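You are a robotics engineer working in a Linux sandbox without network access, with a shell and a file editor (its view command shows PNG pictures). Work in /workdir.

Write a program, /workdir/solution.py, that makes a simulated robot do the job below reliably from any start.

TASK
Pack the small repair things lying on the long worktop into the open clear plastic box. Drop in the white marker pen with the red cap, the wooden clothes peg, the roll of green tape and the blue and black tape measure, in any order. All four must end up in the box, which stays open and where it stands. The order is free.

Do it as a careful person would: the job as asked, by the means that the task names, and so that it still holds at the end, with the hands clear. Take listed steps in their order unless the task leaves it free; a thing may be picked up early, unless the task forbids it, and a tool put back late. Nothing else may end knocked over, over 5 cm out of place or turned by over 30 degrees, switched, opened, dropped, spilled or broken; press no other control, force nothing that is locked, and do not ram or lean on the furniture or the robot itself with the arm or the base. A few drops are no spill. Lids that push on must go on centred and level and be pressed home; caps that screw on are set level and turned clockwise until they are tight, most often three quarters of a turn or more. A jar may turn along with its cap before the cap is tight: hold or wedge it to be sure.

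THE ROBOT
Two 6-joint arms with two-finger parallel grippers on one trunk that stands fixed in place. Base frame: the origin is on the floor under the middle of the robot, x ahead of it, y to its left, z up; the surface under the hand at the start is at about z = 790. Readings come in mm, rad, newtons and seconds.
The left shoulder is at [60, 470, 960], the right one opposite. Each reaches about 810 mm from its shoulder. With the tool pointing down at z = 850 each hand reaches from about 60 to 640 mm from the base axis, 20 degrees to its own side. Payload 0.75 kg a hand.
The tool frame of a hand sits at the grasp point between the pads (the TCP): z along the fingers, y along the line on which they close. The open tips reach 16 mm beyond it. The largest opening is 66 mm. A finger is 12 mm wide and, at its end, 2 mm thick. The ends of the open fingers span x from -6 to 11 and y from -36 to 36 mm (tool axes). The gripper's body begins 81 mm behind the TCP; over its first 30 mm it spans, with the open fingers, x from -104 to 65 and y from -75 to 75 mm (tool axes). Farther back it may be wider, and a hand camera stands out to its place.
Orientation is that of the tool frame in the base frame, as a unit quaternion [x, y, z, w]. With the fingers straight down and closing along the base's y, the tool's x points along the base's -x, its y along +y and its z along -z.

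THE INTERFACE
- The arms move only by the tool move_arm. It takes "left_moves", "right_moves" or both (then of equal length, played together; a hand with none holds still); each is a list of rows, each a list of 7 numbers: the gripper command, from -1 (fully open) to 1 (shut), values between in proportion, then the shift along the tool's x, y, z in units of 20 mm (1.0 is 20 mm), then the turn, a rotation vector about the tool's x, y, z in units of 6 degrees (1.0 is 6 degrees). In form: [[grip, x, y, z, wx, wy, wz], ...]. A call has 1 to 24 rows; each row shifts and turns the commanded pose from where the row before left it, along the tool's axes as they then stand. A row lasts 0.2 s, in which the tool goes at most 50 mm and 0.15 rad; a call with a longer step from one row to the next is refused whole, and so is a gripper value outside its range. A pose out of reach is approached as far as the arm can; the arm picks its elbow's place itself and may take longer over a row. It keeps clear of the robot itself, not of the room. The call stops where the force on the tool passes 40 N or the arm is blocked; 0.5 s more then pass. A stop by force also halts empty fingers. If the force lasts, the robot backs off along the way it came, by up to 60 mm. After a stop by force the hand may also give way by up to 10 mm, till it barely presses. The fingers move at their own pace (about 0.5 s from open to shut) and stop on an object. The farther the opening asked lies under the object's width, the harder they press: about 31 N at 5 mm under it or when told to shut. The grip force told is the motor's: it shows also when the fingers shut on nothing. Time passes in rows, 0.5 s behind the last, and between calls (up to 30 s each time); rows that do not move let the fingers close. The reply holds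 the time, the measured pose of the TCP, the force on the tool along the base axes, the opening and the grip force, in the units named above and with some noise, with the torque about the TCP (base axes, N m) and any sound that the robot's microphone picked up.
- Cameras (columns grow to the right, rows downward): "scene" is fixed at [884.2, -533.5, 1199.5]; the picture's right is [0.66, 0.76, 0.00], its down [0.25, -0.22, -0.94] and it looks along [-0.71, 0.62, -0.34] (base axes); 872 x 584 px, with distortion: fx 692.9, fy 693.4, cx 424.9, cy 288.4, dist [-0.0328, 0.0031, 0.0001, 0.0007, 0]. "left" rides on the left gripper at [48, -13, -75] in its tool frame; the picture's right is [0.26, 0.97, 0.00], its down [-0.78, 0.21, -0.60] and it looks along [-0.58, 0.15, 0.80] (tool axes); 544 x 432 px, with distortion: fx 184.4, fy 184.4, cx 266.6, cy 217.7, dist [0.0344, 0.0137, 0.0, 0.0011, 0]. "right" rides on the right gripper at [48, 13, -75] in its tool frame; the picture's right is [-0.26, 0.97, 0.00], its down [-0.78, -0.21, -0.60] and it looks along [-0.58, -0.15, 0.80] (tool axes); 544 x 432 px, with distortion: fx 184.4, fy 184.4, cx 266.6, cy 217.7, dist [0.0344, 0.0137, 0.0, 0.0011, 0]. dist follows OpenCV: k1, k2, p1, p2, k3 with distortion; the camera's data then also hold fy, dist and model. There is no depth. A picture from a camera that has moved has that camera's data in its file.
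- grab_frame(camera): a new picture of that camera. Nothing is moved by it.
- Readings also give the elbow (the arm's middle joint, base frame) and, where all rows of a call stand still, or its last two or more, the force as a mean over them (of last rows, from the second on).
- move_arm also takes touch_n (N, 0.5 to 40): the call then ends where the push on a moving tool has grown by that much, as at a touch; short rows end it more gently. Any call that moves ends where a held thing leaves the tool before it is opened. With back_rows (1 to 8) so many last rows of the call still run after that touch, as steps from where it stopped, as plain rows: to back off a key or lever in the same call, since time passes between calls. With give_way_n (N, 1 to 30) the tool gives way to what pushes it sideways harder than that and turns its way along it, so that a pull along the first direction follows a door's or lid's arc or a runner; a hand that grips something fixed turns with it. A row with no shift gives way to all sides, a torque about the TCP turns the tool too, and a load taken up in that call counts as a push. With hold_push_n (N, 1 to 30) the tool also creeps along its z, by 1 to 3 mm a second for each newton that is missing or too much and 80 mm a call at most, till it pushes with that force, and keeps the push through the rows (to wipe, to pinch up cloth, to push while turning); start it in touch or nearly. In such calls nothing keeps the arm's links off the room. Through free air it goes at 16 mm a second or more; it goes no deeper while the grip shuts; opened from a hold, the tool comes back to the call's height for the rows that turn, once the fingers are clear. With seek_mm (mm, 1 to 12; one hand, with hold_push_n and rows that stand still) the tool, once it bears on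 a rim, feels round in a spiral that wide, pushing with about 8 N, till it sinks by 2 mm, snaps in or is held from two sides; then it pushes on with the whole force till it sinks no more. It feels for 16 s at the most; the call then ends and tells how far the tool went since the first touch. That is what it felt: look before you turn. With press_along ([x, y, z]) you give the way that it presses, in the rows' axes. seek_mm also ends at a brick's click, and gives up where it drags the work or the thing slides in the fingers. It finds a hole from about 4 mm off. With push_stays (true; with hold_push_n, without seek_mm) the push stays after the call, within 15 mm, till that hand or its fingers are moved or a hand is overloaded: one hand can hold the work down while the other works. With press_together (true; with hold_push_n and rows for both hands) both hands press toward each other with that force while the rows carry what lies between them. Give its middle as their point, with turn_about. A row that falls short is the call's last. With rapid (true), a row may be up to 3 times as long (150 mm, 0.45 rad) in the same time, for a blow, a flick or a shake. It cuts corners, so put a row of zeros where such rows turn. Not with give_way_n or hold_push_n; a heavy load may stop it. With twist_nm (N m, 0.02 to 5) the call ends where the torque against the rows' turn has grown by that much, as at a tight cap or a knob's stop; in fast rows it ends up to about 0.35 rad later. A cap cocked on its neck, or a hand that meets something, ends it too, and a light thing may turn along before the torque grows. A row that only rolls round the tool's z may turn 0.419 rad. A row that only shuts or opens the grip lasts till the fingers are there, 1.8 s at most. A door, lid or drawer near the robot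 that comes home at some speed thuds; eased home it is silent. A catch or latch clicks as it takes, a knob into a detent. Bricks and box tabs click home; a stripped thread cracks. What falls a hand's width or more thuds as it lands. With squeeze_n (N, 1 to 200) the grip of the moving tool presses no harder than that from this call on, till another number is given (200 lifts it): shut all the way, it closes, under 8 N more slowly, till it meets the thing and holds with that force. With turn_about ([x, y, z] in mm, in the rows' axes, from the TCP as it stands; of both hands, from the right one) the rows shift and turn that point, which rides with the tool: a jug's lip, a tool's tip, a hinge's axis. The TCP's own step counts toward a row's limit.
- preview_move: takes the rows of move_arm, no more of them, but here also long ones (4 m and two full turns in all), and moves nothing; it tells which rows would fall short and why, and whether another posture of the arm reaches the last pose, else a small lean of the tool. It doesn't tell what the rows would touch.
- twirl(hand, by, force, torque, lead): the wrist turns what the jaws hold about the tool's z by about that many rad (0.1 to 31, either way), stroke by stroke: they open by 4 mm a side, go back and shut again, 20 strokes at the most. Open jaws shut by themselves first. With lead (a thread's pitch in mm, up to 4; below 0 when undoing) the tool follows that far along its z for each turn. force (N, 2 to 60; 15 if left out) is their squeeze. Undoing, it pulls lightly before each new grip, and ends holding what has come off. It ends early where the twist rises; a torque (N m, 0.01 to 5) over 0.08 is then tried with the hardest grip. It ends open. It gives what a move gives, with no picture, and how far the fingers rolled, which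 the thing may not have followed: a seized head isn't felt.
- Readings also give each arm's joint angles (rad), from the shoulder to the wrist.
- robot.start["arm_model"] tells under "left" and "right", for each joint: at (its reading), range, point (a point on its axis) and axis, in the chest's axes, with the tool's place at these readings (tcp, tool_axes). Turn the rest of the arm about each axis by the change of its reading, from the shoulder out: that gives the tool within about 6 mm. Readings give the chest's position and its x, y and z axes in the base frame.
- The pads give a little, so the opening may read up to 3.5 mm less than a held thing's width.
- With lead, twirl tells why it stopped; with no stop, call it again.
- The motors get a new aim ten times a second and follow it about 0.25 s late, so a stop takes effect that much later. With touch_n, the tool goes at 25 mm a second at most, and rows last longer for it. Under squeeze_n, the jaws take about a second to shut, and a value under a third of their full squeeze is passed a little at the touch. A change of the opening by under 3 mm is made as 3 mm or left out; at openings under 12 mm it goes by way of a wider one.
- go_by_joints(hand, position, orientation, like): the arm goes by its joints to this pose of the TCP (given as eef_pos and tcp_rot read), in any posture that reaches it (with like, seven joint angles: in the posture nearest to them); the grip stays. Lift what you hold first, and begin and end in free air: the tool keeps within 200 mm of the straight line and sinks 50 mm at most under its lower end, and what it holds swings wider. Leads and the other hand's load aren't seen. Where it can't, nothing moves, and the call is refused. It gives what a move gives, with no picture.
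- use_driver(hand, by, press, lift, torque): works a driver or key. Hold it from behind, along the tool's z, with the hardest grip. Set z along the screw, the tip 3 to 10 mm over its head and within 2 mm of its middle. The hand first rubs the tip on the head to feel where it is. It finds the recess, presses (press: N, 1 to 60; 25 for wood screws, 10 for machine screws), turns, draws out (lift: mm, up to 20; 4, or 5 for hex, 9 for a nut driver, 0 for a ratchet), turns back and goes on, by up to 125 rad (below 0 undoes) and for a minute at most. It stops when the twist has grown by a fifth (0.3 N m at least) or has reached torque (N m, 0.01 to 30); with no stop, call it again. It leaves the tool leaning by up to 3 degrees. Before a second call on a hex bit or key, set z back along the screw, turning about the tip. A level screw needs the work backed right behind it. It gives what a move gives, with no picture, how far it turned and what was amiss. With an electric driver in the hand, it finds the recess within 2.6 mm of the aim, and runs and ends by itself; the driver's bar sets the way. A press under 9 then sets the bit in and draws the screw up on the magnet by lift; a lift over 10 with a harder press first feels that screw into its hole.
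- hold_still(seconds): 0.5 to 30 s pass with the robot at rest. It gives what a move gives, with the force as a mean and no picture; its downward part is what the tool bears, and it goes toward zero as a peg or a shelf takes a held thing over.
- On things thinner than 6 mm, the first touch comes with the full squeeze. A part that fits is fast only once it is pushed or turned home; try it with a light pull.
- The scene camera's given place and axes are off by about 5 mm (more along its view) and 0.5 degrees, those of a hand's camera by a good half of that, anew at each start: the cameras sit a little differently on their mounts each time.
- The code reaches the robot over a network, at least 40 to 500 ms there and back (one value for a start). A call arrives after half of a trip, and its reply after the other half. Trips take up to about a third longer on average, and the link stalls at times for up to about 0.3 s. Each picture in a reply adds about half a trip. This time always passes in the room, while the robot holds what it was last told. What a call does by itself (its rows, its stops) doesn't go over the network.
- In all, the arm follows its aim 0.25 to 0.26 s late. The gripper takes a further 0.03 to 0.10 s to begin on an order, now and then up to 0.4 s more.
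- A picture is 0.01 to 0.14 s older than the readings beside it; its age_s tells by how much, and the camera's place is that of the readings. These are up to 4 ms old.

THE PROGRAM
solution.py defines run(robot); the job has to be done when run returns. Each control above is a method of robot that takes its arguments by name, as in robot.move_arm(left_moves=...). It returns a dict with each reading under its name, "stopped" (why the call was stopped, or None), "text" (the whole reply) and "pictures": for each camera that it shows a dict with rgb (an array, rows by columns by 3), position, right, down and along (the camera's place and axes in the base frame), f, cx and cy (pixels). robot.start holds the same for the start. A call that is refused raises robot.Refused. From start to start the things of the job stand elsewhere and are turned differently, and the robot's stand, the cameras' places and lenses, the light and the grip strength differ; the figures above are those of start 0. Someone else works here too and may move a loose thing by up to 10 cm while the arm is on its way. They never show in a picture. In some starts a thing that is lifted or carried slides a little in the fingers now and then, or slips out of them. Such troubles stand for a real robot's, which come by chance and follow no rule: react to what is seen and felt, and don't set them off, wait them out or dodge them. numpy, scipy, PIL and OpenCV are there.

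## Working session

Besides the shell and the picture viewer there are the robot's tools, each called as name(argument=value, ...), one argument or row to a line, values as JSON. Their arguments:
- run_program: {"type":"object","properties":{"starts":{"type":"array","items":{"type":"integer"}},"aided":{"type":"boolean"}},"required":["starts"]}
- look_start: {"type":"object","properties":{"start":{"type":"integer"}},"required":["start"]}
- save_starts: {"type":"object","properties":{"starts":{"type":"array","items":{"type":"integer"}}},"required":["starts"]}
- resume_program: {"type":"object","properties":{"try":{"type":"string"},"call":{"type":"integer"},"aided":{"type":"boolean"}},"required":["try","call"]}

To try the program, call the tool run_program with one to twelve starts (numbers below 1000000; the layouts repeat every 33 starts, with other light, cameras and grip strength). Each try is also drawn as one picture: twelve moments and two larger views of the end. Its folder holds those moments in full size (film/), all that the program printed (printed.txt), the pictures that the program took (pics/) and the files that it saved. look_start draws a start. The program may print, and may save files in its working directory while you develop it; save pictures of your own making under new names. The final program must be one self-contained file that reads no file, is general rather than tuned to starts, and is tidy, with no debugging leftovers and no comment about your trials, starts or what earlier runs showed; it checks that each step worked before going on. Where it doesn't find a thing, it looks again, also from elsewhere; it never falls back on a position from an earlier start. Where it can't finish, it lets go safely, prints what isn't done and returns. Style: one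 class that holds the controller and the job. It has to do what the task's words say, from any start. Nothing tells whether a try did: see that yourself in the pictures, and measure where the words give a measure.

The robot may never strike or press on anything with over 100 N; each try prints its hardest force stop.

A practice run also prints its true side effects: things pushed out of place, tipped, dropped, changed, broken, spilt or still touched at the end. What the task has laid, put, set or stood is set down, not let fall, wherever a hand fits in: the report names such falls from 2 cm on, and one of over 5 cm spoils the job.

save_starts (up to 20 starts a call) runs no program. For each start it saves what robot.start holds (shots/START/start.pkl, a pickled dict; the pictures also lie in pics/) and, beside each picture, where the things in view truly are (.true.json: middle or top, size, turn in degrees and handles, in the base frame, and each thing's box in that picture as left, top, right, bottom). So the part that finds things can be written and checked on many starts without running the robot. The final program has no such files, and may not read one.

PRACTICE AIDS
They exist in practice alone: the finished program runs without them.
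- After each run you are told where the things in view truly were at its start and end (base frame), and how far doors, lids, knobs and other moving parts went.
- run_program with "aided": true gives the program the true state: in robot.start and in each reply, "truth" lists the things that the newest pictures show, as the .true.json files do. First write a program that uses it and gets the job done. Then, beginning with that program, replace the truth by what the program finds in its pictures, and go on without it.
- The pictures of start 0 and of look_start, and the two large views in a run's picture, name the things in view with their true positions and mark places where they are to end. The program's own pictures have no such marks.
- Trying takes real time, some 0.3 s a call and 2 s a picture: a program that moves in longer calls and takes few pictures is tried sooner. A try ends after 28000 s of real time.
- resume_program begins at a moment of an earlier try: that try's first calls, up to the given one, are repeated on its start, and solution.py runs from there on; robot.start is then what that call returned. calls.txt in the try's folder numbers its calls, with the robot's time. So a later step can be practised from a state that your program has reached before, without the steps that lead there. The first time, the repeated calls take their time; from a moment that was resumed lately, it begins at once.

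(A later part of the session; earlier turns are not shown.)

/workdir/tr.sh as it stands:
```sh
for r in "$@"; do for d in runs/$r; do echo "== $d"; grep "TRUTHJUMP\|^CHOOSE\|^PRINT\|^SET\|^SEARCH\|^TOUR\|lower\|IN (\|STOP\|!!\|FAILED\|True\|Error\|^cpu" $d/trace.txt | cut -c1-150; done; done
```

run_program(
  starts=[35,37,41,43,52,61,64,39,47,54,59,33],
  aided=true,
)

```text
start 35: the program ran to its end; ended at 552 s after 245 calls; force stops 0; side effects: none; picture: runs/019_start35/film.png
truly, at the start (base frame, mm): marker pen middle [326.0, 208.0, 799.0], turned -164.0 degrees; food box middle [451.0, 74.0, 820.0], turned 94.0 degrees; clothes peg middle [525.0, 118.0, 795.0], turned -86.0 degrees; insulating tape middle [308.0, -217.0, 799.0], turned -7.0 degrees; tape measure middle [251.0, -29.0, 823.0], turned -146.0 degrees; teaspoon middle [525.0, -230.0, 797.0], turned -85.0 degrees; tumbler middle [600.0, 70.0, 836.0], turned -90.0 degrees; mug middle [620.0, -170.0, 837.0], turned -130.0 degrees; tumbler middle [650.0, -30.0, 836.0], turned -90.0 degrees
truly, at the end (base frame, mm): marker pen middle [430.0, 74.0, 842.0], turned 99.0 degrees; food box middle [452.0, 75.0, 820.0], turned 93.0 degrees; clothes peg middle [450.0, 42.0, 818.0], turned -51.0 degrees; insulating tape middle [453.0, 36.0, 803.0], turned 29.0 degrees; tape measure middle [453.0, 103.0, 827.0], turned -88.0 degrees; measuring jug middle [585.0, -445.0, 862.0], turned -90.0 degrees; bottle brush middle [545.0, 400.0, 822.0], turned -86.0 degrees; teaspoon middle [525.0, -230.0, 797.0], turned -85.0 degrees; flask cup middle [600.0, -620.0, 1022.0], turned -90.0 degrees; vacuum flask middle [600.0, -620.0, 916.0], turned -90.0 degrees; mug middle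 [660.0, -300.0, 837.0], turned -160.0 degrees; adjustable spanner middle [630.0, 270.0, 798.0], turned -78.0 degrees
truly, parts that move: top drawer slides from 0 (shut) to 400 (open) mm: 0 at the start, 0 to 0 on the way, 0 at the end; kitchen scale tare button slides from 0 (shut) to 2 (open) mm: -0 at the start, -0 to -0 on the way, -0 at the end; kettle lid turns from 0 (shut) to 82 (open) degrees: -0 at the start, -0 to -0 on the way, -0 at the end; kettle switch turns from 0 (shut) to 14 (open) degrees: 0 at the start, 0 to 0 on the way, 0 at the end; filter cupboard door turns from 0 (shut) to 88 (open) degrees: 0 at the start, 0 to 0 on the way, 0 at the end
All four things are in the box.

start 37: the program ran to its end; ended at 564 s after 294 calls; force stops 0; side effects: none; picture: runs/019_start37/film.png
truly, at the start (base frame, mm): marker pen middle [318.0, 189.0, 799.0], turned -123.0 degrees; food box middle [495.0, -31.0, 820.0], turned -28.0 degrees; clothes peg middle [473.0, 163.0, 795.0], turned -19.0 degrees; insulating tape middle [389.0, -292.0, 799.0], turned 139.0 degrees; tape measure middle [326.0, 16.0, 823.0], turned -134.0 degrees; teaspoon middle [575.0, -280.0, 797.0], turned -85.0 degrees
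truly, at the end (base frame, mm): marker pen middle [477.0, -43.0, 841.0], turned 150.0 degrees; food box middle [494.0, -27.0, 820.0], turned -31.0 degrees; clothes peg middle [516.0, -48.0, 818.0], turned 1.0 degrees; insulating tape middle [525.0, -49.0, 803.0], turned -166.0 degrees; tape measure middle [469.0, -9.0, 827.0], turned 154.0 degrees; teaspoon middle [575.0, -280.0, 797.0], turned -85.0 degrees; bottle brush middle [595.0, 350.0, 822.0], turned -86.0 degrees; measuring jug middle [635.0, -495.0, 862.0], turned -90.0 degrees
truly, parts that move: top drawer slides from 0 (shut) to 400 (open) mm: 0 at the start, 0 to 0 on the way, 0 at the end; kitchen scale tare button slides from 0 (shut) to 2 (open) mm: -0 at the start, -0 to -0 on the way, -0 at the end; filter cupboard door turns from 0 (shut) to 88 (open) degrees: 0 at the start, 0 to 0 on the way, 0 at the end; middle drawer slides from 0 (shut) to 400 (open) mm: 0 at the start, 0 to 0 on the way, 0 at the end
All four things are in the box.

start 41: the simulator could not run this start; take another

start 43: the program ran to its end; ended at 544 s after 297 calls; force stops 0; side effects: none; picture: runs/019_start43/film.png
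truly, at the start (base frame, mm): marker pen middle [329.0, 163.0, 799.0], turned -72.0 degrees; food box middle [436.0, -39.0, 820.0], turned 107.0 degrees; clothes peg middle [561.0, 64.0, 795.0], turned 27.0 degrees; insulating tape middle [416.0, -230.0, 799.0], turned -152.0 degrees; tape measure middle [394.0, 125.0, 823.0], turned -80.0 degrees
truly, at the end (base frame, mm): marker pen middle [448.0, -30.0, 844.0], turned -73.0 degrees; food box middle [431.0, -36.0, 820.0], turned 111.0 degrees; clothes peg middle [436.0, -69.0, 818.0], turned -30.0 degrees; insulating tape middle [443.0, -73.0, 803.0], turned -167.0 degrees; tape measure middle [417.0, -6.0, 827.0], turned -72.0 degrees; teaspoon middle [575.0, -280.0, 797.0], turned -85.0 degrees; bottle brush middle [595.0, 350.0, 822.0], turned -86.0 degrees; measuring jug middle [635.0, -495.0, 862.0], turned -90.0 degrees
truly, parts that move: top drawer slides from 0 (shut) to 400 (open) mm: 0 at the start, 0 to 0 on the way, 0 at the end; kitchen scale tare button slides from 0 (shut) to 2 (open) mm: -0 at the start, -0 to -0 on the way, -0 at the end; filter cupboard door turns from 0 (shut) to 88 (open) degrees: 0 at the start, 0 to 0 on the way, 0 at the end; middle drawer slides from 0 (shut) to 400 (open) mm: 0 at the start, 0 to 0 on the way, 0 at the end
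Looking again: the marker pen slipped out of the fingers.
All four things are in the box.

start 52: the program ran to its end; ended at 638 s after 326 calls; force stops 0; side effects: none; picture: runs/019_start52/film.png
truly, at the start (base frame, mm): marker pen middle [441.0, 271.0, 799.0], turned -41.0 degrees; food box middle [540.0, -98.0, 820.0], turned -35.0 degrees; clothes peg middle [562.0, 120.0, 795.0], turned -145.0 degrees; insulating tape middle [450.0, -319.0, 799.0], turned 45.0 degrees; tape measure middle [399.0, 36.0, 823.0], turned -31.0 degrees; tumbler middle [700.0, 20.0, 836.0], turned -90.0 degrees
truly, at the end (base frame, mm): marker pen middle [533.0, -105.0, 837.0], turned 151.0 degrees; food box middle [537.0, -91.0, 820.0], turned -37.0 degrees; clothes peg middle [560.0, -108.0, 818.0], turned -97.0 degrees; insulating tape middle [566.0, -115.0, 803.0], turned 68.0 degrees; tape measure middle [517.0, -68.0, 827.0], turned -25.0 degrees; bottle brush middle [645.0, 350.0, 822.0], turned -86.0 degrees; teaspoon middle [625.0, -280.0, 797.0], turned -85.0 degrees; measuring jug middle [685.0, -495.0, 862.0], turned -90.0 degrees
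truly, parts that move: top drawer slides from 0 (shut) to 400 (open) mm: 0 at the start, 0 to 0 on the way, 0 at the end; kitchen scale tare button slides from 0 (shut) to 2 (open) mm: -0 at the start, -0 to -0 on the way, -0 at the end; filter cupboard door turns from 0 (shut) to 88 (open) degrees: 0 at the start, 0 to 0 on the way, 0 at the end; middle drawer slides from 0 (shut) to 400 (open) mm: 0 at the start, 0 to 0 on the way, 0 at the end
All four things are in the box.

start 61: the program ran to its end; ended at 1491 s after 842 calls; force stops 0; side effects: none; picture: runs/019_start61/film.png
truly, at the start (base frame, mm): marker pen middle [476.0, 271.0, 799.0], turned -139.0 degrees; food box middle [433.0, -102.0, 820.0], turned 173.0 degrees; clothes peg middle [475.0, 159.0, 795.0], turned 68.0 degrees; insulating tape middle [523.0, -237.0, 799.0], turned -49.0 degrees; tape measure middle [347.0, 81.0, 823.0], turned -63.0 degrees; teaspoon middle [625.0, -280.0, 797.0], turned -85.0 degrees
truly, at the end (base frame, mm): marker pen middle [425.0, -116.0, 837.0], turned 172.0 degrees; food box middle [424.0, -99.0, 820.0], turned 166.0 degrees; clothes peg middle [460.0, -104.0, 818.0], turned -60.0 degrees; insulating tape middle [461.0, -110.0, 803.0], turned -50.0 degrees; tape measure middle [396.0, -87.0, 827.0], turned -8.0 degrees; teaspoon middle [625.0, -280.0, 797.0], turned -85.0 degrees; bottle brush middle [645.0, 350.0, 822.0], turned -86.0 degrees; measuring jug middle [685.0, -495.0, 862.0], turned -90.0 degrees
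truly, parts that move: top drawer slides from 0 (shut) to 400 (open) mm: 0 at the start, 0 to 0 on the way, 0 at the end; kitchen scale tare button slides from 0 (shut) to 2 (open) mm: -0 at the start, -0 to -0 on the way, -0 at the end; filter cupboard door turns from 0 (shut) to 88 (open) degrees: 0 at the start, 0 to 0 on the way, 0 at the end; middle drawer slides from 0 (shut) to 400 (open) mm: 0 at the start, 0 to 0 on the way, 0 at the end; kettle lid turns from 0 (shut) to 82 (open) degrees: -0 at the start, -0 to -0 on the way, -0 at the end; kettle switch turns from 0 (shut) to 14 (open) degrees: 0 at the start, 0 to 0 on the way, 0 at the end
Looking again: the clothes peg is no longer where it was.
Looking again: the clothes peg is no longer where it was.
Looking again: the marker pen is no longer where it was.
Looking again: the marker pen is no longer where it was.
Looking again: the clothes peg is no longer where it was.
Looking again: the clothes peg is no longer where it was.
Not in the box: clothes peg.

start 64: the program ran to its end; ended at 591 s after 295 calls; force stops 0; side effects: none; picture: runs/019_start64/film.png
truly, at the start (base frame, mm): marker pen middle [373.0, 139.0, 799.0], turned -50.0 degrees; food box middle [554.0, -45.0, 820.0], turned 160.0 degrees; clothes peg middle [494.0, 254.0, 795.0], turned -71.0 degrees; insulating tape middle [498.0, -296.0, 799.0], turned 121.0 degrees; tape measure middle [349.0, -125.0, 823.0], turned 76.0 degrees; teaspoon middle [625.0, -330.0, 797.0], turned -85.0 degrees; bottle brush middle [645.0, 300.0, 822.0], turned -86.0 degrees; tumbler middle [700.0, -30.0, 836.0], turned -90.0 degrees
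truly, at the end (base frame, mm): marker pen middle [547.0, -36.0, 848.0], turned 8.0 degrees; food box middle [551.0, -47.0, 820.0], turned 158.0 degrees; clothes peg middle [520.0, -23.0, 836.0], turned -44.0 degrees; insulating tape middle [516.0, -32.0, 803.0], turned -133.0 degrees; tape measure middle [579.0, -64.0, 827.0], turned 168.0 degrees; teaspoon middle [625.0, -330.0, 797.0], turned -85.0 degrees; bottle brush middle [645.0, 300.0, 822.0], turned -86.0 degrees
truly, parts that move: top drawer slides from 0 (shut) to 400 (open) mm: 0 at the start, 0 to 0 on the way, 0 at the end; kitchen scale tare button slides from 0 (shut) to 2 (open) mm: -0 at the start, -0 to -0 on the way, -0 at the end; middle drawer slides from 0 (shut) to 400 (open) mm: 0 at the start, 0 to 0 on the way, 0 at the end
All four things are in the box.

start 39: the program ran to its end; ended at 684 s after 337 calls; force stops 0; side effects: none; picture: runs/019_start39/film.png
truly, at the start (base frame, mm): marker pen middle [321.0, 150.0, 799.0], turned 19.0 degrees; food box middle [496.0, -63.0, 820.0], turned 152.0 degrees; clothes peg middle [417.0, 259.0, 795.0], turned -24.0 degrees; insulating tape middle [497.0, -225.0, 799.0], turned 174.0 degrees; tape measure middle [332.0, -6.0, 823.0], turned -77.0 degrees; bottle brush middle [595.0, 300.0, 822.0], turned -86.0 degrees; adjustable spanner middle [680.0, 170.0, 798.0], turned -78.0 degrees; tumbler middle [650.0, -30.0, 836.0], turned -90.0 degrees; top drawer middle [489.0, 228.0, 627.0], slid to 0.0 (shut 0.0, open 400.0); pre-filter head middle [770.0, 390.0, 1087.0], turned -90.0 degrees
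truly, at the end (base frame, mm): marker pen middle [504.0, -51.0, 840.0], turned -32.0 degrees; food box middle [492.0, -64.0, 820.0], turned 155.0 degrees; clothes peg middle [517.0, -81.0, 818.0], turned 20.0 degrees; insulating tape middle [525.0, -82.0, 803.0], turned -106.0 degrees; tape measure middle [463.0, -53.0, 827.0], turned -31.0 degrees; teaspoon middle [575.0, -330.0, 797.0], turned -85.0 degrees; bottle brush middle [595.0, 300.0, 822.0], turned -86.0 degrees; measuring jug middle [635.0, -545.0, 862.0], turned -90.0 degrees
truly, parts that move: top drawer slides from 0 (shut) to 400 (open) mm: 0 at the start, 0 to 0 on the way, 0 at the end; kitchen scale tare button slides from 0 (shut) to 2 (open) mm: -0 at the start, -0 to -0 on the way, -0 at the end; middle drawer slides from 0 (shut) to 400 (open) mm: 0 at the start, 0 to 0 on the way, 0 at the end
Looking again: the clothes peg is no longer where it was.
All four things are in the box.

start 47: the simulator could not run this start; take another

start 54: the program ran to its end; ended at 626 s after 286 calls; force stops 0; side effects: none; picture: runs/019_start54/film.png
truly, at the start (base frame, mm): marker pen middle [491.0, 310.0, 799.0], turned -90.0 degrees; food box middle [558.0, 30.0, 820.0], turned 83.0 degrees; clothes peg middle [572.0, 179.0, 795.0], turned -7.0 degrees; insulating tape middle [389.0, -242.0, 799.0], turned 107.0 degrees; tape measure middle [373.0, -31.0, 823.0], turned -46.0 degrees; teaspoon middle [625.0, -230.0, 797.0], turned -85.0 degrees; mug middle [720.0, -170.0, 837.0], turned -130.0 degrees; tumbler middle [700.0, 70.0, 836.0], turned -90.0 degrees
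truly, at the end (base frame, mm): marker pen middle [579.0, 24.0, 841.0], turned 89.0 degrees; food box middle [555.0, 28.0, 820.0], turned 80.0 degrees; clothes peg middle [562.0, 64.0, 818.0], turned -54.0 degrees; insulating tape middle [561.0, 66.0, 803.0], turned 73.0 degrees; tape measure middle [546.0, 1.0, 827.0], turned 81.0 degrees; bottle brush middle [645.0, 400.0, 822.0], turned -86.0 degrees; teaspoon middle [625.0, -230.0, 797.0], turned -85.0 degrees; measuring jug middle [685.0, -445.0, 862.0], turned -90.0 degrees
truly, parts that move: top drawer slides from 0 (shut) to 400 (open) mm: 0 at the start, 0 to 0 on the way, 0 at the end; kitchen scale tare button slides from 0 (shut) to 2 (open) mm: -0 at the start, -0 to -0 on the way, -0 at the end; filter cupboard door turns from 0 (shut) to 88 (open) degrees: 0 at the start, 0 to 0 on the way, 0 at the end
All four things are in the box.

start 59: the program ran to its end; ended at 435 s after 234 calls; force stops 0; side effects: none; picture: runs/019_start59/film.png
truly, at the start (base frame, mm): marker pen middle [367.0, 266.0, 799.0], turned -161.0 degrees; food box middle [533.0, -8.0, 820.0], turned 85.0 degrees; clothes peg middle [475.0, 149.0, 795.0], turned 174.0 degrees; insulating tape middle [483.0, -265.0, 799.0], turned -75.0 degrees; tape measure middle [432.0, 24.0, 823.0], turned 105.0 degrees; bottle brush middle [595.0, 350.0, 822.0], turned -86.0 degrees; tumbler middle [650.0, 20.0, 836.0], turned -90.0 degrees; teaspoon middle [575.0, -280.0, 797.0], turned -85.0 degrees; adjustable spanner middle [680.0, 220.0, 798.0], turned -78.0 degrees; mug middle [670.0, -220.0, 837.0], turned -130.0 degrees; tumbler middle [700.0, -80.0, 836.0], turned -90.0 degrees; top drawer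 middle [489.0, 278.0, 627.0], slid to 0.0 (shut 0.0, open 400.0)
truly, at the end (base frame, mm): marker pen middle [516.0, -4.0, 842.0], turned 85.0 degrees; food box middle [534.0, -6.0, 820.0], turned 83.0 degrees; clothes peg middle [521.0, -36.0, 819.0], turned 117.0 degrees; insulating tape middle [528.0, -45.0, 803.0], turned -109.0 degrees; tape measure middle [546.0, 22.0, 827.0], turned 93.0 degrees; bottle brush middle [595.0, 350.0, 822.0], turned -86.0 degrees; teaspoon middle [575.0, -280.0, 797.0], turned -85.0 degrees; measuring jug middle [635.0, -495.0, 862.0], turned -90.0 degrees
truly, parts that move: top drawer slides from 0 (shut) to 400 (open) mm: 0 at the start, 0 to 0 on the way, 0 at the end; kitchen scale tare button slides from 0 (shut) to 2 (open) mm: -0 at the start, -0 to -0 on the way, -0 at the end; filter cupboard door turns from 0 (shut) to 88 (open) degrees: 0 at the start, 0 to 0 on the way, 0 at the end; middle drawer slides from 0 (shut) to 400 (open) mm: 0 at the start, 0 to 0 on the way, 0 at the end
All four things are in the box.

start 33: the simulator could not run this start; take another
```

```bash
cd /workdir; ls runs | grep 019; for s in 35 37 43 52 64; do sh tr.sh "019_start$s" | grep -v "note roll\|note cl"; done
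```

```text
019_start33
019_start35
019_start37
019_start39
019_start41
019_start43
019_start47
019_start52
019_start54
019_start59
019_start61
019_start64
== runs/019_start35
CHOOSE roll of tape (23.3 -3.8 15.8 y82 p14 r-179) cost 30 gap 38 right 
   TRUTHJUMP [58] insulating tape [308.0, -217.0, 799.0] -> [298.0, -156.0, 799.0]
CHOOSE roll of tape (21.9 -9.7 17.4 y65 p25 r-178) cost 23 gap 39 left 
  lower (-39.1 -1.7 21.7 y26 p-1 r2) tool (454.1 57.9 827.3 y-175 p23 r179) cost 4
CHOOSE tape measure (3.6 -0.0 17.5 y-180 p-0 r180) cost 1 gap 57 left 
  lower (34.0 -8.0 45.4 y-180 p0 r0) tool (458.3 104.5 853.1 y94 p-0 r180) cost 0
  note tape measure (455.6 103.0 829.6 y92 p-3 r-3) score 0.70 IN (28.5 -4.0 39.6 y-1 p-3 r-3) truth [453.0, 103.0, 827.0] y-88.0 t1
CHOOSE clothes peg (-0.7 1.4 16.4 y-177 p17 r-175) cost 25 gap 22 left 
  lower (-35.1 3.3 43.0 y-142 p3 r-3) tool (453.2 38.9 847.9 y132 p13 r-177) cost 3
  note tape measure (455.6 102.9 829.5 y92 p-3 r-3) score 0.69 IN (28.3 -3.7 39.5 y-1 p-3 r-3) truth [453.0, 103.0, 827.0] y-88.0 t1
CHOOSE marker pen (-3.0 -0.1 10.5 y0 p6 r-180) cost 13 gap 40 left 
  lower (-0.5 22.9 74.2 y2 p-7 r-2) tool (430.5 68.0 873.7 y95 p-1 r178) cost 12
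  note tape measure (459.6 103.9 831.1 y92 p-7 r-17) score 0.58 IN (29.2 -7.8 41.1 y-1 p-7 r-17) truth [453.0, 103.0, 827.0] y-88.0 t1
  note marker pen (431.2 73.6 840.8 y100 p-18 r0) score 0.67 IN (0.4 22.1 50.8 y7 p-18 r0) truth [430.0, 74.0, 842.0] y99.0 t54
PRINT All four things are in the box.
cpu 130.265947133 calls 245
== runs/019_start37
CHOOSE roll of tape (20.2 -12.3 15.8 y61 p13 r-180) cost 8 gap 38 right 
  lower (-39.0 2.3 22.6 y30 p3 r-2) tool (510.0 -37.2 826.9 y-117 p17 r-178) cost 4
CHOOSE tape measure (-10.5 0.5 19.9 y-1 p-23 r179) cost 9 gap 56 left 
  lower (34.5 -8.1 45.6 y-180 p-0 r0) tool (460.8 0.6 856.2 y-29 p-23 r-180) cost 3
   TRUTHJUMP [117] food box [495.0, -31.0, 820.0] -> [494.0, -29.0, 820.0]
  note tape measure (472.4 -6.3 828.3 y-27 p-3 r0) score 0.68 IN (30.1 -3.4 38.3 y-175 p-3 r0) truth [469.0, -9.0, 827.0] y154.0 t1
CHOOSE clothes peg (7.8 -0.2 14.1 y179 p6 r179) cost 26 gap 34 left RELAY
SET_DOWN [155 290s]
  lower (143.4 87.4 6.7 y165 p-0 r1) tool (333.4 -30.3 811.2 y133 p6 r179) cost 1
SEARCH [171 316s]
CHOOSE clothes peg (3.8 -0.3 15.5 y-174 p18 r180) cost 6 gap 34 right 
   TRUTHJUMP [191] clothes peg [326.0, -26.0, 795.0] -> [324.0, -106.0, 795.0]
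CHOOSE clothes peg (-10.5 -0.7 15.4 y-6 p10 r-177) cost 11 gap 34 right 
CHOOSE clothes peg (-4.1 0.3 15.6 y6 p19 r180) cost 6 gap 34 right 
  has_moved clothes peg True apart 12.3 score 0.78 old 0.62
  lower (-37.2 -2.9 41.4 y37 p0 r-3) tool (524.0 -42.2 848.1 y-173 p28 r178) cost 4
  note tape measure (472.7 -6.6 828.7 y-27 p-3 r-0) score 0.66 IN (29.7 -3.2 38.7 y-175 p-3 r-0) truth [469.0, -9.0, 827.0] y154.0 t1
CHOOSE marker pen (3.1 -0.7 12.4 y-7 p34 r180) cost 22 gap 41 left 
  lower (-0.7 21.7 73.8 y2 p-1 r8) tool (483.8 -40.8 876.2 y156 p33 r-171) cost 13
  note tape measure (472.8 -5.6 828.7 y-28 p-13 r1) score 0.53 IN (30.1 -4.3 38.7 y-176 p-13 r1) truth [469.0, -9.0, 827.0] y154.0 t1
  note marker pen (479.7 -42.1 840.8 y149 p-18 r0) score 0.53 IN (5.1 23.2 50.8 y1 p-18 r0) truth [477.0, -43.0, 841.0] y150.0 t25
PRINT All four things are in the box.
cpu 131.351839482 calls 294
== runs/019_start43
CHOOSE roll of tape (18.6 -14.6 13.5 y58 p3 r180) cost 1 gap 37 right 
  lower (-39.0 1.4 20.8 y26 p-0 r0) tool (443.1 -53.7 823.9 y-170 p3 r180) cost 0
CHOOSE tape measure (0.4 -0.1 20.2 y180 p14 r180) cost 3 gap 58 left 
  lower (33.0 7.9 45.8 y180 p-1 r-0) tool (417.5 -10.1 854.6 y107 p15 r-180) cost 2
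   TRUTHJUMP [119] food box [436.0, -39.0, 820.0] -> [434.0, -38.0, 820.0]
   TRUTHJUMP [122] food box [433.0, -37.0, 820.0] -> [431.0, -36.0, 820.0]
  note tape measure (416.6 -7.7 828.8 y108 p-2 r-1) score 0.68 IN (31.5 1.3 38.8 y-4 p-2 r-1) truth [417.0, -6.0, 827.0] y-72.0 t1
CHOOSE clothes peg (3.2 2.8 16.7 y159 p32 r-177) cost 17 gap 34 left 
  lower (-36.5 3.0 41.6 y-143 p-2 r-3) tool (442.6 -72.4 848.3 y151 p33 r-177) cost 5
  note tape measure (416.8 -8.2 829.0 y108 p-3 r-1) score 0.68 IN (30.9 1.3 39.0 y-4 p-3 r-1) truth [417.0, -6.0, 827.0] y-72.0 t1
CHOOSE marker pen (-2.2 -0.3 12.1 y177 p20 r179) cost 25 gap 41 left 
   STOP [202] stopped in row 6 (left hand): the held thing left the tool; the commanded pose is now the measured one
PRINT Looking again: the marker pen slipped out of the fingers.
TOUR [203 366s]
CHOOSE marker pen (-3.1 -0.3 12.3 y179 p20 r179) cost 24 gap 40 left 
  lower (-2.7 -23.0 74.7 y178 p-0 r7) tool (449.0 -28.2 876.8 y107 p20 r172) cost 14
  note tape measure (416.0 -8.2 830.0 y107 p-1 r-2) score 0.71 IN (31.3 2.2 40.0 y-4 p-1 r-2) truth [417.0, -6.0, 827.0] y-72.0 t1
  note marker pen (448.9 -30.7 843.7 y-73 p13 r-0) score 0.58 IN (-1.6 -20.4 53.7 y176 p13 r0) truth [448.0, -30.0, 844.0] y-73.0 t20
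PRINT All four things are in the box.
cpu 133.764150169 calls 297
== runs/019_start52
CHOOSE roll of tape (-9.7 -21.5 15.2 y-21 p12 r-180) cost 5 gap 38 right 
  lower (-39.0 1.5 22.0 y116 p2 r2) tool (549.8 -107.6 826.7 y-120 p14 r-179) cost 3
CHOOSE tape measure (10.2 2.2 16.9 y-174 p-26 r-176) cost 26 gap 57 right 
  lower (31.0 -10.6 46.1 y9 p0 r-5) tool (510.6 -67.5 850.5 y-29 p-26 r-175) cost 8
   TRUTHJUMP [123] food box [540.0, -98.0, 820.0] -> [538.0, -93.0, 820.0]
  note tape measure (516.4 -67.5 830.0 y154 p0 r-0) score 0.57 IN (29.4 -6.3 40.0 y12 p0 r-0) truth [517.0, -67.0, 827.0] y-25.0 t0
CHOOSE clothes peg (15.8 -2.3 13.4 y169 p-22 r178) cost 29 gap 34 left RELAY
SET_DOWN [161 314s]
  lower (152.6 72.0 6.6 y38 p-0 r0) tool (355.0 -53.5 810.0 y-0 p-22 r180) cost 3
SEARCH [179 344s]
CHOOSE clothes peg (6.7 0.0 14.8 y-180 p12 r-180) cost 3 gap 34 right 
  has_moved clothes peg True apart 44.6 score 0.86 old 0.69
  lower (-31.9 2.2 48.4 y-51 p15 r-5) tool (555.8 -108.2 866.3 y-81 p34 r-174) cost 17
  note tape measure (516.8 -67.7 829.9 y154 p-2 r0) score 0.55 IN (29.1 -6.6 39.9 y12 p-2 r0) truth [517.0, -67.0, 827.0] y-25.0 t0
CHOOSE marker pen (2.6 -0.4 10.6 y-180 p3 r178) cost 28 gap 40 left RELAY
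SET_DOWN [254 496s]
  lower (184.0 72.0 10.4 y130 p-0 r5) tool (345.4 -38.6 809.7 y92 p3 r175) cost 1
SEARCH [270 525s]
CHOOSE marker pen (-9.1 -0.1 9.7 y-2 p1 r-180) cost 9 gap 41 right 
  lower (-0.4 20.9 68.8 y2 p-5 r-11) tool (530.6 -114.7 866.9 y144 p-4 r169) cost 7
  note tape measure (518.7 -64.4 834.0 y150 p2 r-16) score 0.48 IN (29.6 -10.6 44.0 y8 p2 r-16) truth [517.0, -68.0, 827.0] y-25.0 t0
  note marker pen (532.2 -106.4 836.6 y151 p-9 r0) score 0.56 IN (-6.8 14.3 46.6 y9 p-9 r0) truth [533.0, -105.0, 837.0] y151.0 t35
PRINT All four things are in the box.
cpu 136.363112123 calls 326
== runs/019_start64
CHOOSE roll of tape (-8.6 -22.6 14.5 y-10 p-12 r-179) cost 23 gap 39 right 
  lower (39.2 -1.0 25.6 y-85 p-4 r-6) tool (532.4 -48.2 831.8 y66 p-17 r174) cost 16
   TRUTHJUMP [76] food box [554.0, -45.0, 820.0] -> [552.0, -45.0, 820.0]
CHOOSE tape measure (-8.2 -0.6 23.0 y-1 p-23 r-177) cost 38 gap 58 right 
  lower (-29.8 14.2 55.4 y-168 p-8 r3) tool (561.5 -69.3 868.3 y-10 p-31 r-177) cost 26
   TRUTHJUMP [127] food box [552.0, -44.0, 820.0] -> [551.0, -47.0, 820.0]
  note tape measure (579.5 -66.7 827.2 y168 p-3 r-0) score 0.69 IN (-33.6 4.4 37.2 y10 p-3 r-0) truth [579.0, -64.0, 827.0] y168.0 t0
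CHOOSE clothes peg (0.5 1.3 16.5 y9 p26 r178) cost 22 gap 35 left 
  lower (36.1 -5.3 47.2 y-33 p8 r-3) tool (515.6 -29.0 853.7 y123 p34 r176) cost 13
  note tape measure (578.6 -66.3 827.2 y168 p-1 r-0) score 0.68 IN (-33.4 4.3 37.2 y10 p-1 r-0) truth [579.0, -64.0, 827.0] y168.0 t0
CHOOSE marker pen (1.8 -0.3 10.9 y-177 p6 r179) cost 51 gap 40 left RELAY
SET_DOWN [213 427s]
  lower (188.5 64.7 10.4 y116 p0 r5) tool (349.3 -39.7 811.0 y93 p6 r175) cost 1
SEARCH [234 462s]
CHOOSE marker pen (-16.3 -0.3 9.9 y-0 p-5 r-179) cost 34 gap 40 right 
  lower (4.9 -7.5 76.8 y-160 p-9 r18) tool (529.5 -43.4 873.7 y-4 p-14 r-162) cost 29
  note tape measure (578.6 -66.1 826.8 y168 p-3 r-1) score 0.59 IN (-33.3 4.2 36.8 y10 p-3 r-1) truth [579.0, -64.0, 827.0] y168.0 t0
  note marker pen (546.5 -36.6 848.7 y8 p-13 r0) score 0.76 IN (7.5 -11.0 58.7 y-150 p-13 r0) truth [547.0, -36.0, 848.0] y8.0 t25
PRINT All four things are in the box.
cpu 127.582270622 calls 295
```

```bash
cd /workdir; sh tr.sh "019_start61"; ls runs/019_start41 runs/019_start47 runs/019_start33 2>&1 | head -30
```

```text
== runs/019_start61
CHOOSE roll of tape (-23.7 0.4 12.9 y-84 p1 r180) cost 1 gap 37 right 
  lower (-39.0 0.4 20.6 y169 p-0 r-0) tool (443.4 -99.8 821.0 y-103 p1 r-180) cost 1
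  note roll of tape (465.0 -107.1 803.5 y-18 p-4 r2) score 0.85 IN (-38.5 0.3 13.5 y170 p-4 r2) truth [470.0, -106.0, 803.0] y-40.0 t0
CHOOSE tape measure (-10.3 0.7 20.2 y-2 p-21 r178) cost 9 gap 56 right 
  lower (31.8 -8.5 46.0 y-1 p1 r-1) tool (405.8 -90.4 854.9 y172 p-20 r179) cost 2
   TRUTHJUMP [125] food box [433.0, -102.0, 820.0] -> [424.0, -100.0, 820.0]
   TRUTHJUMP [125] insulating tape [470.0, -106.0, 803.0] -> [458.0, -110.0, 803.0]
  note roll of tape (455.9 -110.8 804.2 y-25 p1 r3) score 0.73 IN (-39.3 1.8 14.2 y170 p1 r3) truth [461.0, -110.0, 803.0] y-50.0 t0
  note tape measure (391.5 -88.3 828.9 y170 p4 r5) score 0.60 IN (28.6 -3.4 38.9 y5 p4 r5) truth [396.0, -87.0, 827.0] y-8.0 t0
CHOOSE clothes peg (-4.8 2.1 16.5 y164 p32 r-178) cost 30 gap 35 left 
   TRUTHJUMP [154] clothes peg [475.0, 159.0, 795.0] -> [528.0, 204.0, 795.0]
CHOOSE clothes peg (3.8 -2.1 16.4 y-17 p32 r-178) cost 28 gap 34 left 
  has_moved clothes peg True apart 10.7 score 0.59 old 0.43
  lower (-38.0 -1.4 51.0 y-44 p-6 r-0) tool (450.2 -98.9 854.9 y120 p35 r180) cost 24
  note roll of tape (456.1 -110.9 803.9 y-24 p3 r3) score 0.53 IN (-39.3 2.2 13.9 y171 p3 r3) truth [461.0, -110.0, 803.0] y-50.0 t0
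  note tape measure (392.0 -88.3 829.0 y169 p5 r4) score 0.59 IN (28.4 -3.7 39.0 y4 p5 r4) truth [396.0, -87.0, 827.0] y-8.0 t0
CHOOSE clothes peg (9.4 0.5 13.6 y179 p-0 r-178) cost 2 gap 34 right 
PRINT Looking again: the clothes peg is no longer where it was.
TOUR [215 374s]
SEARCH [268 466s]
CHOOSE clothes peg (14.8 1.2 13.9 y-174 p-2 r-177) cost 3 gap 33 right 
PRINT Looking again: the clothes peg is no longer where it was.
TOUR [294 518s]
SEARCH [345 603s]
CHOOSE marker pen (-7.8 0.1 11.8 y-0 p22 r180) cost 24 gap 40 left 
  lower (-1.1 18.5 73.6 y4 p0 r27) tool (424.4 -114.0 873.0 y-180 p20 r-151) cost 22
  note tape measure (391.7 -88.1 828.9 y171 p6 r6) score 0.55 IN (28.7 -4.0 38.9 y6 p6 r6) truth [396.0, -87.0, 827.0] y-8.0 t0
CHOOSE marker pen (-13.6 0.4 11.0 y179 p7 r-178) cost 8 gap 40 right 
PRINT Looking again: the marker pen is no longer where it was.
TOUR [416 738s]
SEARCH [467 824s]
SEARCH [489 863s]
   TRUTHJUMP [492] chopstick [700.0, 725.0, 905.0] -> [714.0, 724.0, 905.0]
   TRUTHJUMP [492] chopstick [714.0, 724.0, 905.0] -> [728.0, 723.0, 904.0]
   TRUTHJUMP [492] chopstick [728.0, 723.0, 904.0] -> [741.0, 723.0, 904.0]
   TRUTHJUMP [493] chopstick [741.0, 723.0, 904.0] -> [700.0, 725.0, 905.0]
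   TRUTHJUMP [493] chopstick [700.0, 725.0, 905.0] -> [714.0, 724.0, 905.0]
   TRUTHJUMP [493] chopstick [714.0, 724.0, 905.0] -> [728.0, 723.0, 904.0]
   TRUTHJUMP [493] chopstick [728.0, 723.0, 904.0] -> [741.0, 723.0, 904.0]
   TRUTHJUMP [494] chopstick [741.0, 723.0, 904.0] -> [700.0, 725.0, 905.0]
   TRUTHJUMP [494] chopstick [700.0, 725.0, 905.0] -> [714.0, 724.0, 905.0]
   TRUTHJUMP [494] chopstick [714.0, 724.0, 905.0] -> [728.0, 723.0, 904.0]
   TRUTHJUMP [494] chopstick [728.0, 723.0, 904.0] -> [741.0, 723.0, 904.0]
   TRUTHJUMP [495] chopstick [741.0, 723.0, 904.0] -> [700.0, 725.0, 905.0]
   TRUTHJUMP [495] chopstick [700.0, 725.0, 905.0] -> [714.0, 724.0, 905.0]
   TRUTHJUMP [495] chopstick [714.0, 724.0, 905.0] -> [728.0, 723.0, 904.0]
   TRUTHJUMP [495] chopstick [728.0, 723.0, 904.0] -> [741.0, 723.0, 904.0]
   TRUTHJUMP [496] chopstick [741.0, 723.0, 904.0] -> [700.0, 725.0, 905.0]
   TRUTHJUMP [496] chopstick [700.0, 725.0, 905.0] -> [714.0, 724.0, 905.0]
   TRUTHJUMP [496] chopstick [714.0, 724.0, 905.0] -> [728.0, 723.0, 904.0]
   TRUTHJUMP [496] chopstick [728.0, 723.0, 904.0] -> [741.0, 723.0, 904.0]
   TRUTHJUMP [497] chopstick [741.0, 723.0, 904.0] -> [700.0, 725.0, 905.0]
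   TRUTHJUMP [497] chopstick [700.0, 725.0, 905.0] -> [714.0, 724.0, 905.0]
   TRUTHJUMP [497] chopstick [714.0, 724.0, 905.0] -> [728.0, 723.0, 904.0]
   TRUTHJUMP [497] chopstick [728.0, 723.0, 904.0] -> [741.0, 723.0, 904.0]
CHOOSE marker pen (26.6 -0.4 12.2 y-2 p15 r-179) cost 16 gap 40 right 
PRINT Looking again: the marker pen is no longer where it was.
TOUR [515 913s]
SEARCH [566 996s]
SEARCH [604 1064s]
   TRUTHJUMP [609] chopstick [741.0, 723.0, 904.0] -> [700.0, 725.0, 905.0]
   TRUTHJUMP [609] chopstick [700.0, 725.0, 905.0] -> [714.0, 724.0, 905.0]
   TRUTHJUMP [609] chopstick [714.0, 724.0, 905.0] -> [728.0, 723.0, 904.0]
   TRUTHJUMP [609] chopstick [728.0, 723.0, 904.0] -> [741.0, 723.0, 904.0]
   TRUTHJUMP [610] chopstick [741.0, 723.0, 904.0] -> [700.0, 725.0, 905.0]
   TRUTHJUMP [610] chopstick [700.0, 725.0, 905.0] -> [714.0, 724.0, 905.0]
   TRUTHJUMP [610] chopstick [714.0, 724.0, 905.0] -> [728.0, 723.0, 904.0]
   TRUTHJUMP [610] chopstick [728.0, 723.0, 904.0] -> [741.0, 723.0, 904.0]
   TRUTHJUMP [611] chopstick [741.0, 723.0, 904.0] -> [700.0, 725.0, 905.0]
   TRUTHJUMP [611] chopstick [700.0, 725.0, 905.0] -> [714.0, 724.0, 905.0]
   TRUTHJUMP [611] chopstick [714.0, 724.0, 905.0] -> [728.0, 723.0, 904.0]
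   TRUTHJUMP [611] chopstick [728.0, 723.0, 904.0] -> [741.0, 723.0, 904.0]
  note marker pen (420.4 -116.6 836.7 y172 p-5 r0) score 0.56 IN (-5.9 16.7 46.7 y6 p-5 r0) truth [425.0, -116.0, 837.0] y172.0 t52
CHOOSE clothes peg (-10.4 -0.9 13.8 y3 p-1 r-178) cost 23 gap 33 right 
PRINT Looking again: the clothes peg is no longer where it was.
TOUR [651 1157s]
SEARCH [704 1242s]
CHOOSE clothes peg (5.0 0.3 13.5 y-179 p0 r-179) cost 21 gap 37 right 
PRINT Looking again: the clothes peg is no longer where it was.
TOUR [749 1327s]
SEARCH [802 1415s]
PRINT Not in the box: clothes peg.
cpu 226.331323637 calls 842
runs/019_start33:
pics
printed.txt
solution.py
trace.txt

runs/019_start41:
pics
printed.txt
solution.py
trace.txt

runs/019_start47:
pics
printed.txt
solution.py
trace.txt
```

```bash
cd /workdir; for s in 33 41 47; do echo == $s; cat runs/019_start$s/printed.txt | tail -5; tail -4 runs/019_start$s/trace.txt | cut -c1-200; ls runs/019_start$s/pics | wc -l; ls -la --time-style=full-iso runs/019_start$s/trace.txt; done; ls -la --time-style=full-iso runs/019_*/trace.txt; free -m; df -h . | tail -1; du -sh runs
```

```text
== 33
TAKE_STOCK [37 41s]
FIND_BOX [37 41s]
  note box (496.7 14.2 790.0 y4 p0 r0) score 0.50  truth [499.0, 17.0, 820.0] y5.0 t0
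36
-rw-r--r-- 1 agent agent 124 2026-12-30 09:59:24.609204926 +0000 runs/019_start33/trace.txt
== 41
TAKE_STOCK [37 50s]
FIND_BOX [37 50s]
32
-rw-r--r-- 1 agent agent 38 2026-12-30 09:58:52.189203558 +0000 runs/019_start41/trace.txt
== 47
TAKE_STOCK [37 47s]
FIND_BOX [37 47s]
30
-rw-r--r-- 1 agent agent 38 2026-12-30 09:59:03.361204029 +0000 runs/019_start47/trace.txt
-rw-r--r-- 1 agent agent   124 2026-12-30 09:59:24.609204926 +0000 runs/019_start33/trace.txt
-rw-r--r-- 1 agent agent 10751 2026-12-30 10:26:41.313273959 +0000 runs/019_start35/trace.txt
-rw-r--r-- 1 agent agent 13942 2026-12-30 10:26:25.781273304 +0000 runs/019_start37/trace.txt
-rw-r--r-- 1 agent agent 14899 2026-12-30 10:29:47.673281819 +0000 runs/019_start39/trace.txt
-rw-r--r-- 1 agent agent    38 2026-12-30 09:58:52.189203558 +0000 runs/019_start41/trace.txt
-rw-r--r-- 1 agent agent 11541 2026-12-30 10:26:47.909274237 +0000 runs/019_start43/trace.txt
-rw-r--r-- 1 agent agent    38 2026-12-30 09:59:03.361204029 +0000 runs/019_start47/trace.txt
-rw-r--r-- 1 agent agent 15414 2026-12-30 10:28:51.637279456 +0000 runs/019_start52/trace.txt
-rw-r--r-- 1 agent agent 12387 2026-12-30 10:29:28.173280997 +0000 runs/019_start54/trace.txt
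-rw-r--r-- 1 agent agent 10202 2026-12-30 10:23:22.305265565 +0000 runs/019_start59/trace.txt
-rw-r--r-- 1 agent agent 19941 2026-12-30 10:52:40.497339723 +0000 runs/019_start61/trace.txt
-rw-r--r-- 1 agent agent 13427 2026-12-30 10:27:17.953275504 +0000 runs/019_start64/trace.txt
               total        used        free      shared  buff/cache   available
Mem:            3984         340        3670          13         194        3643
Swap:              0           0           0
/dev/vda        252G  5.2G   76G   7% /
3.5G	runs
```

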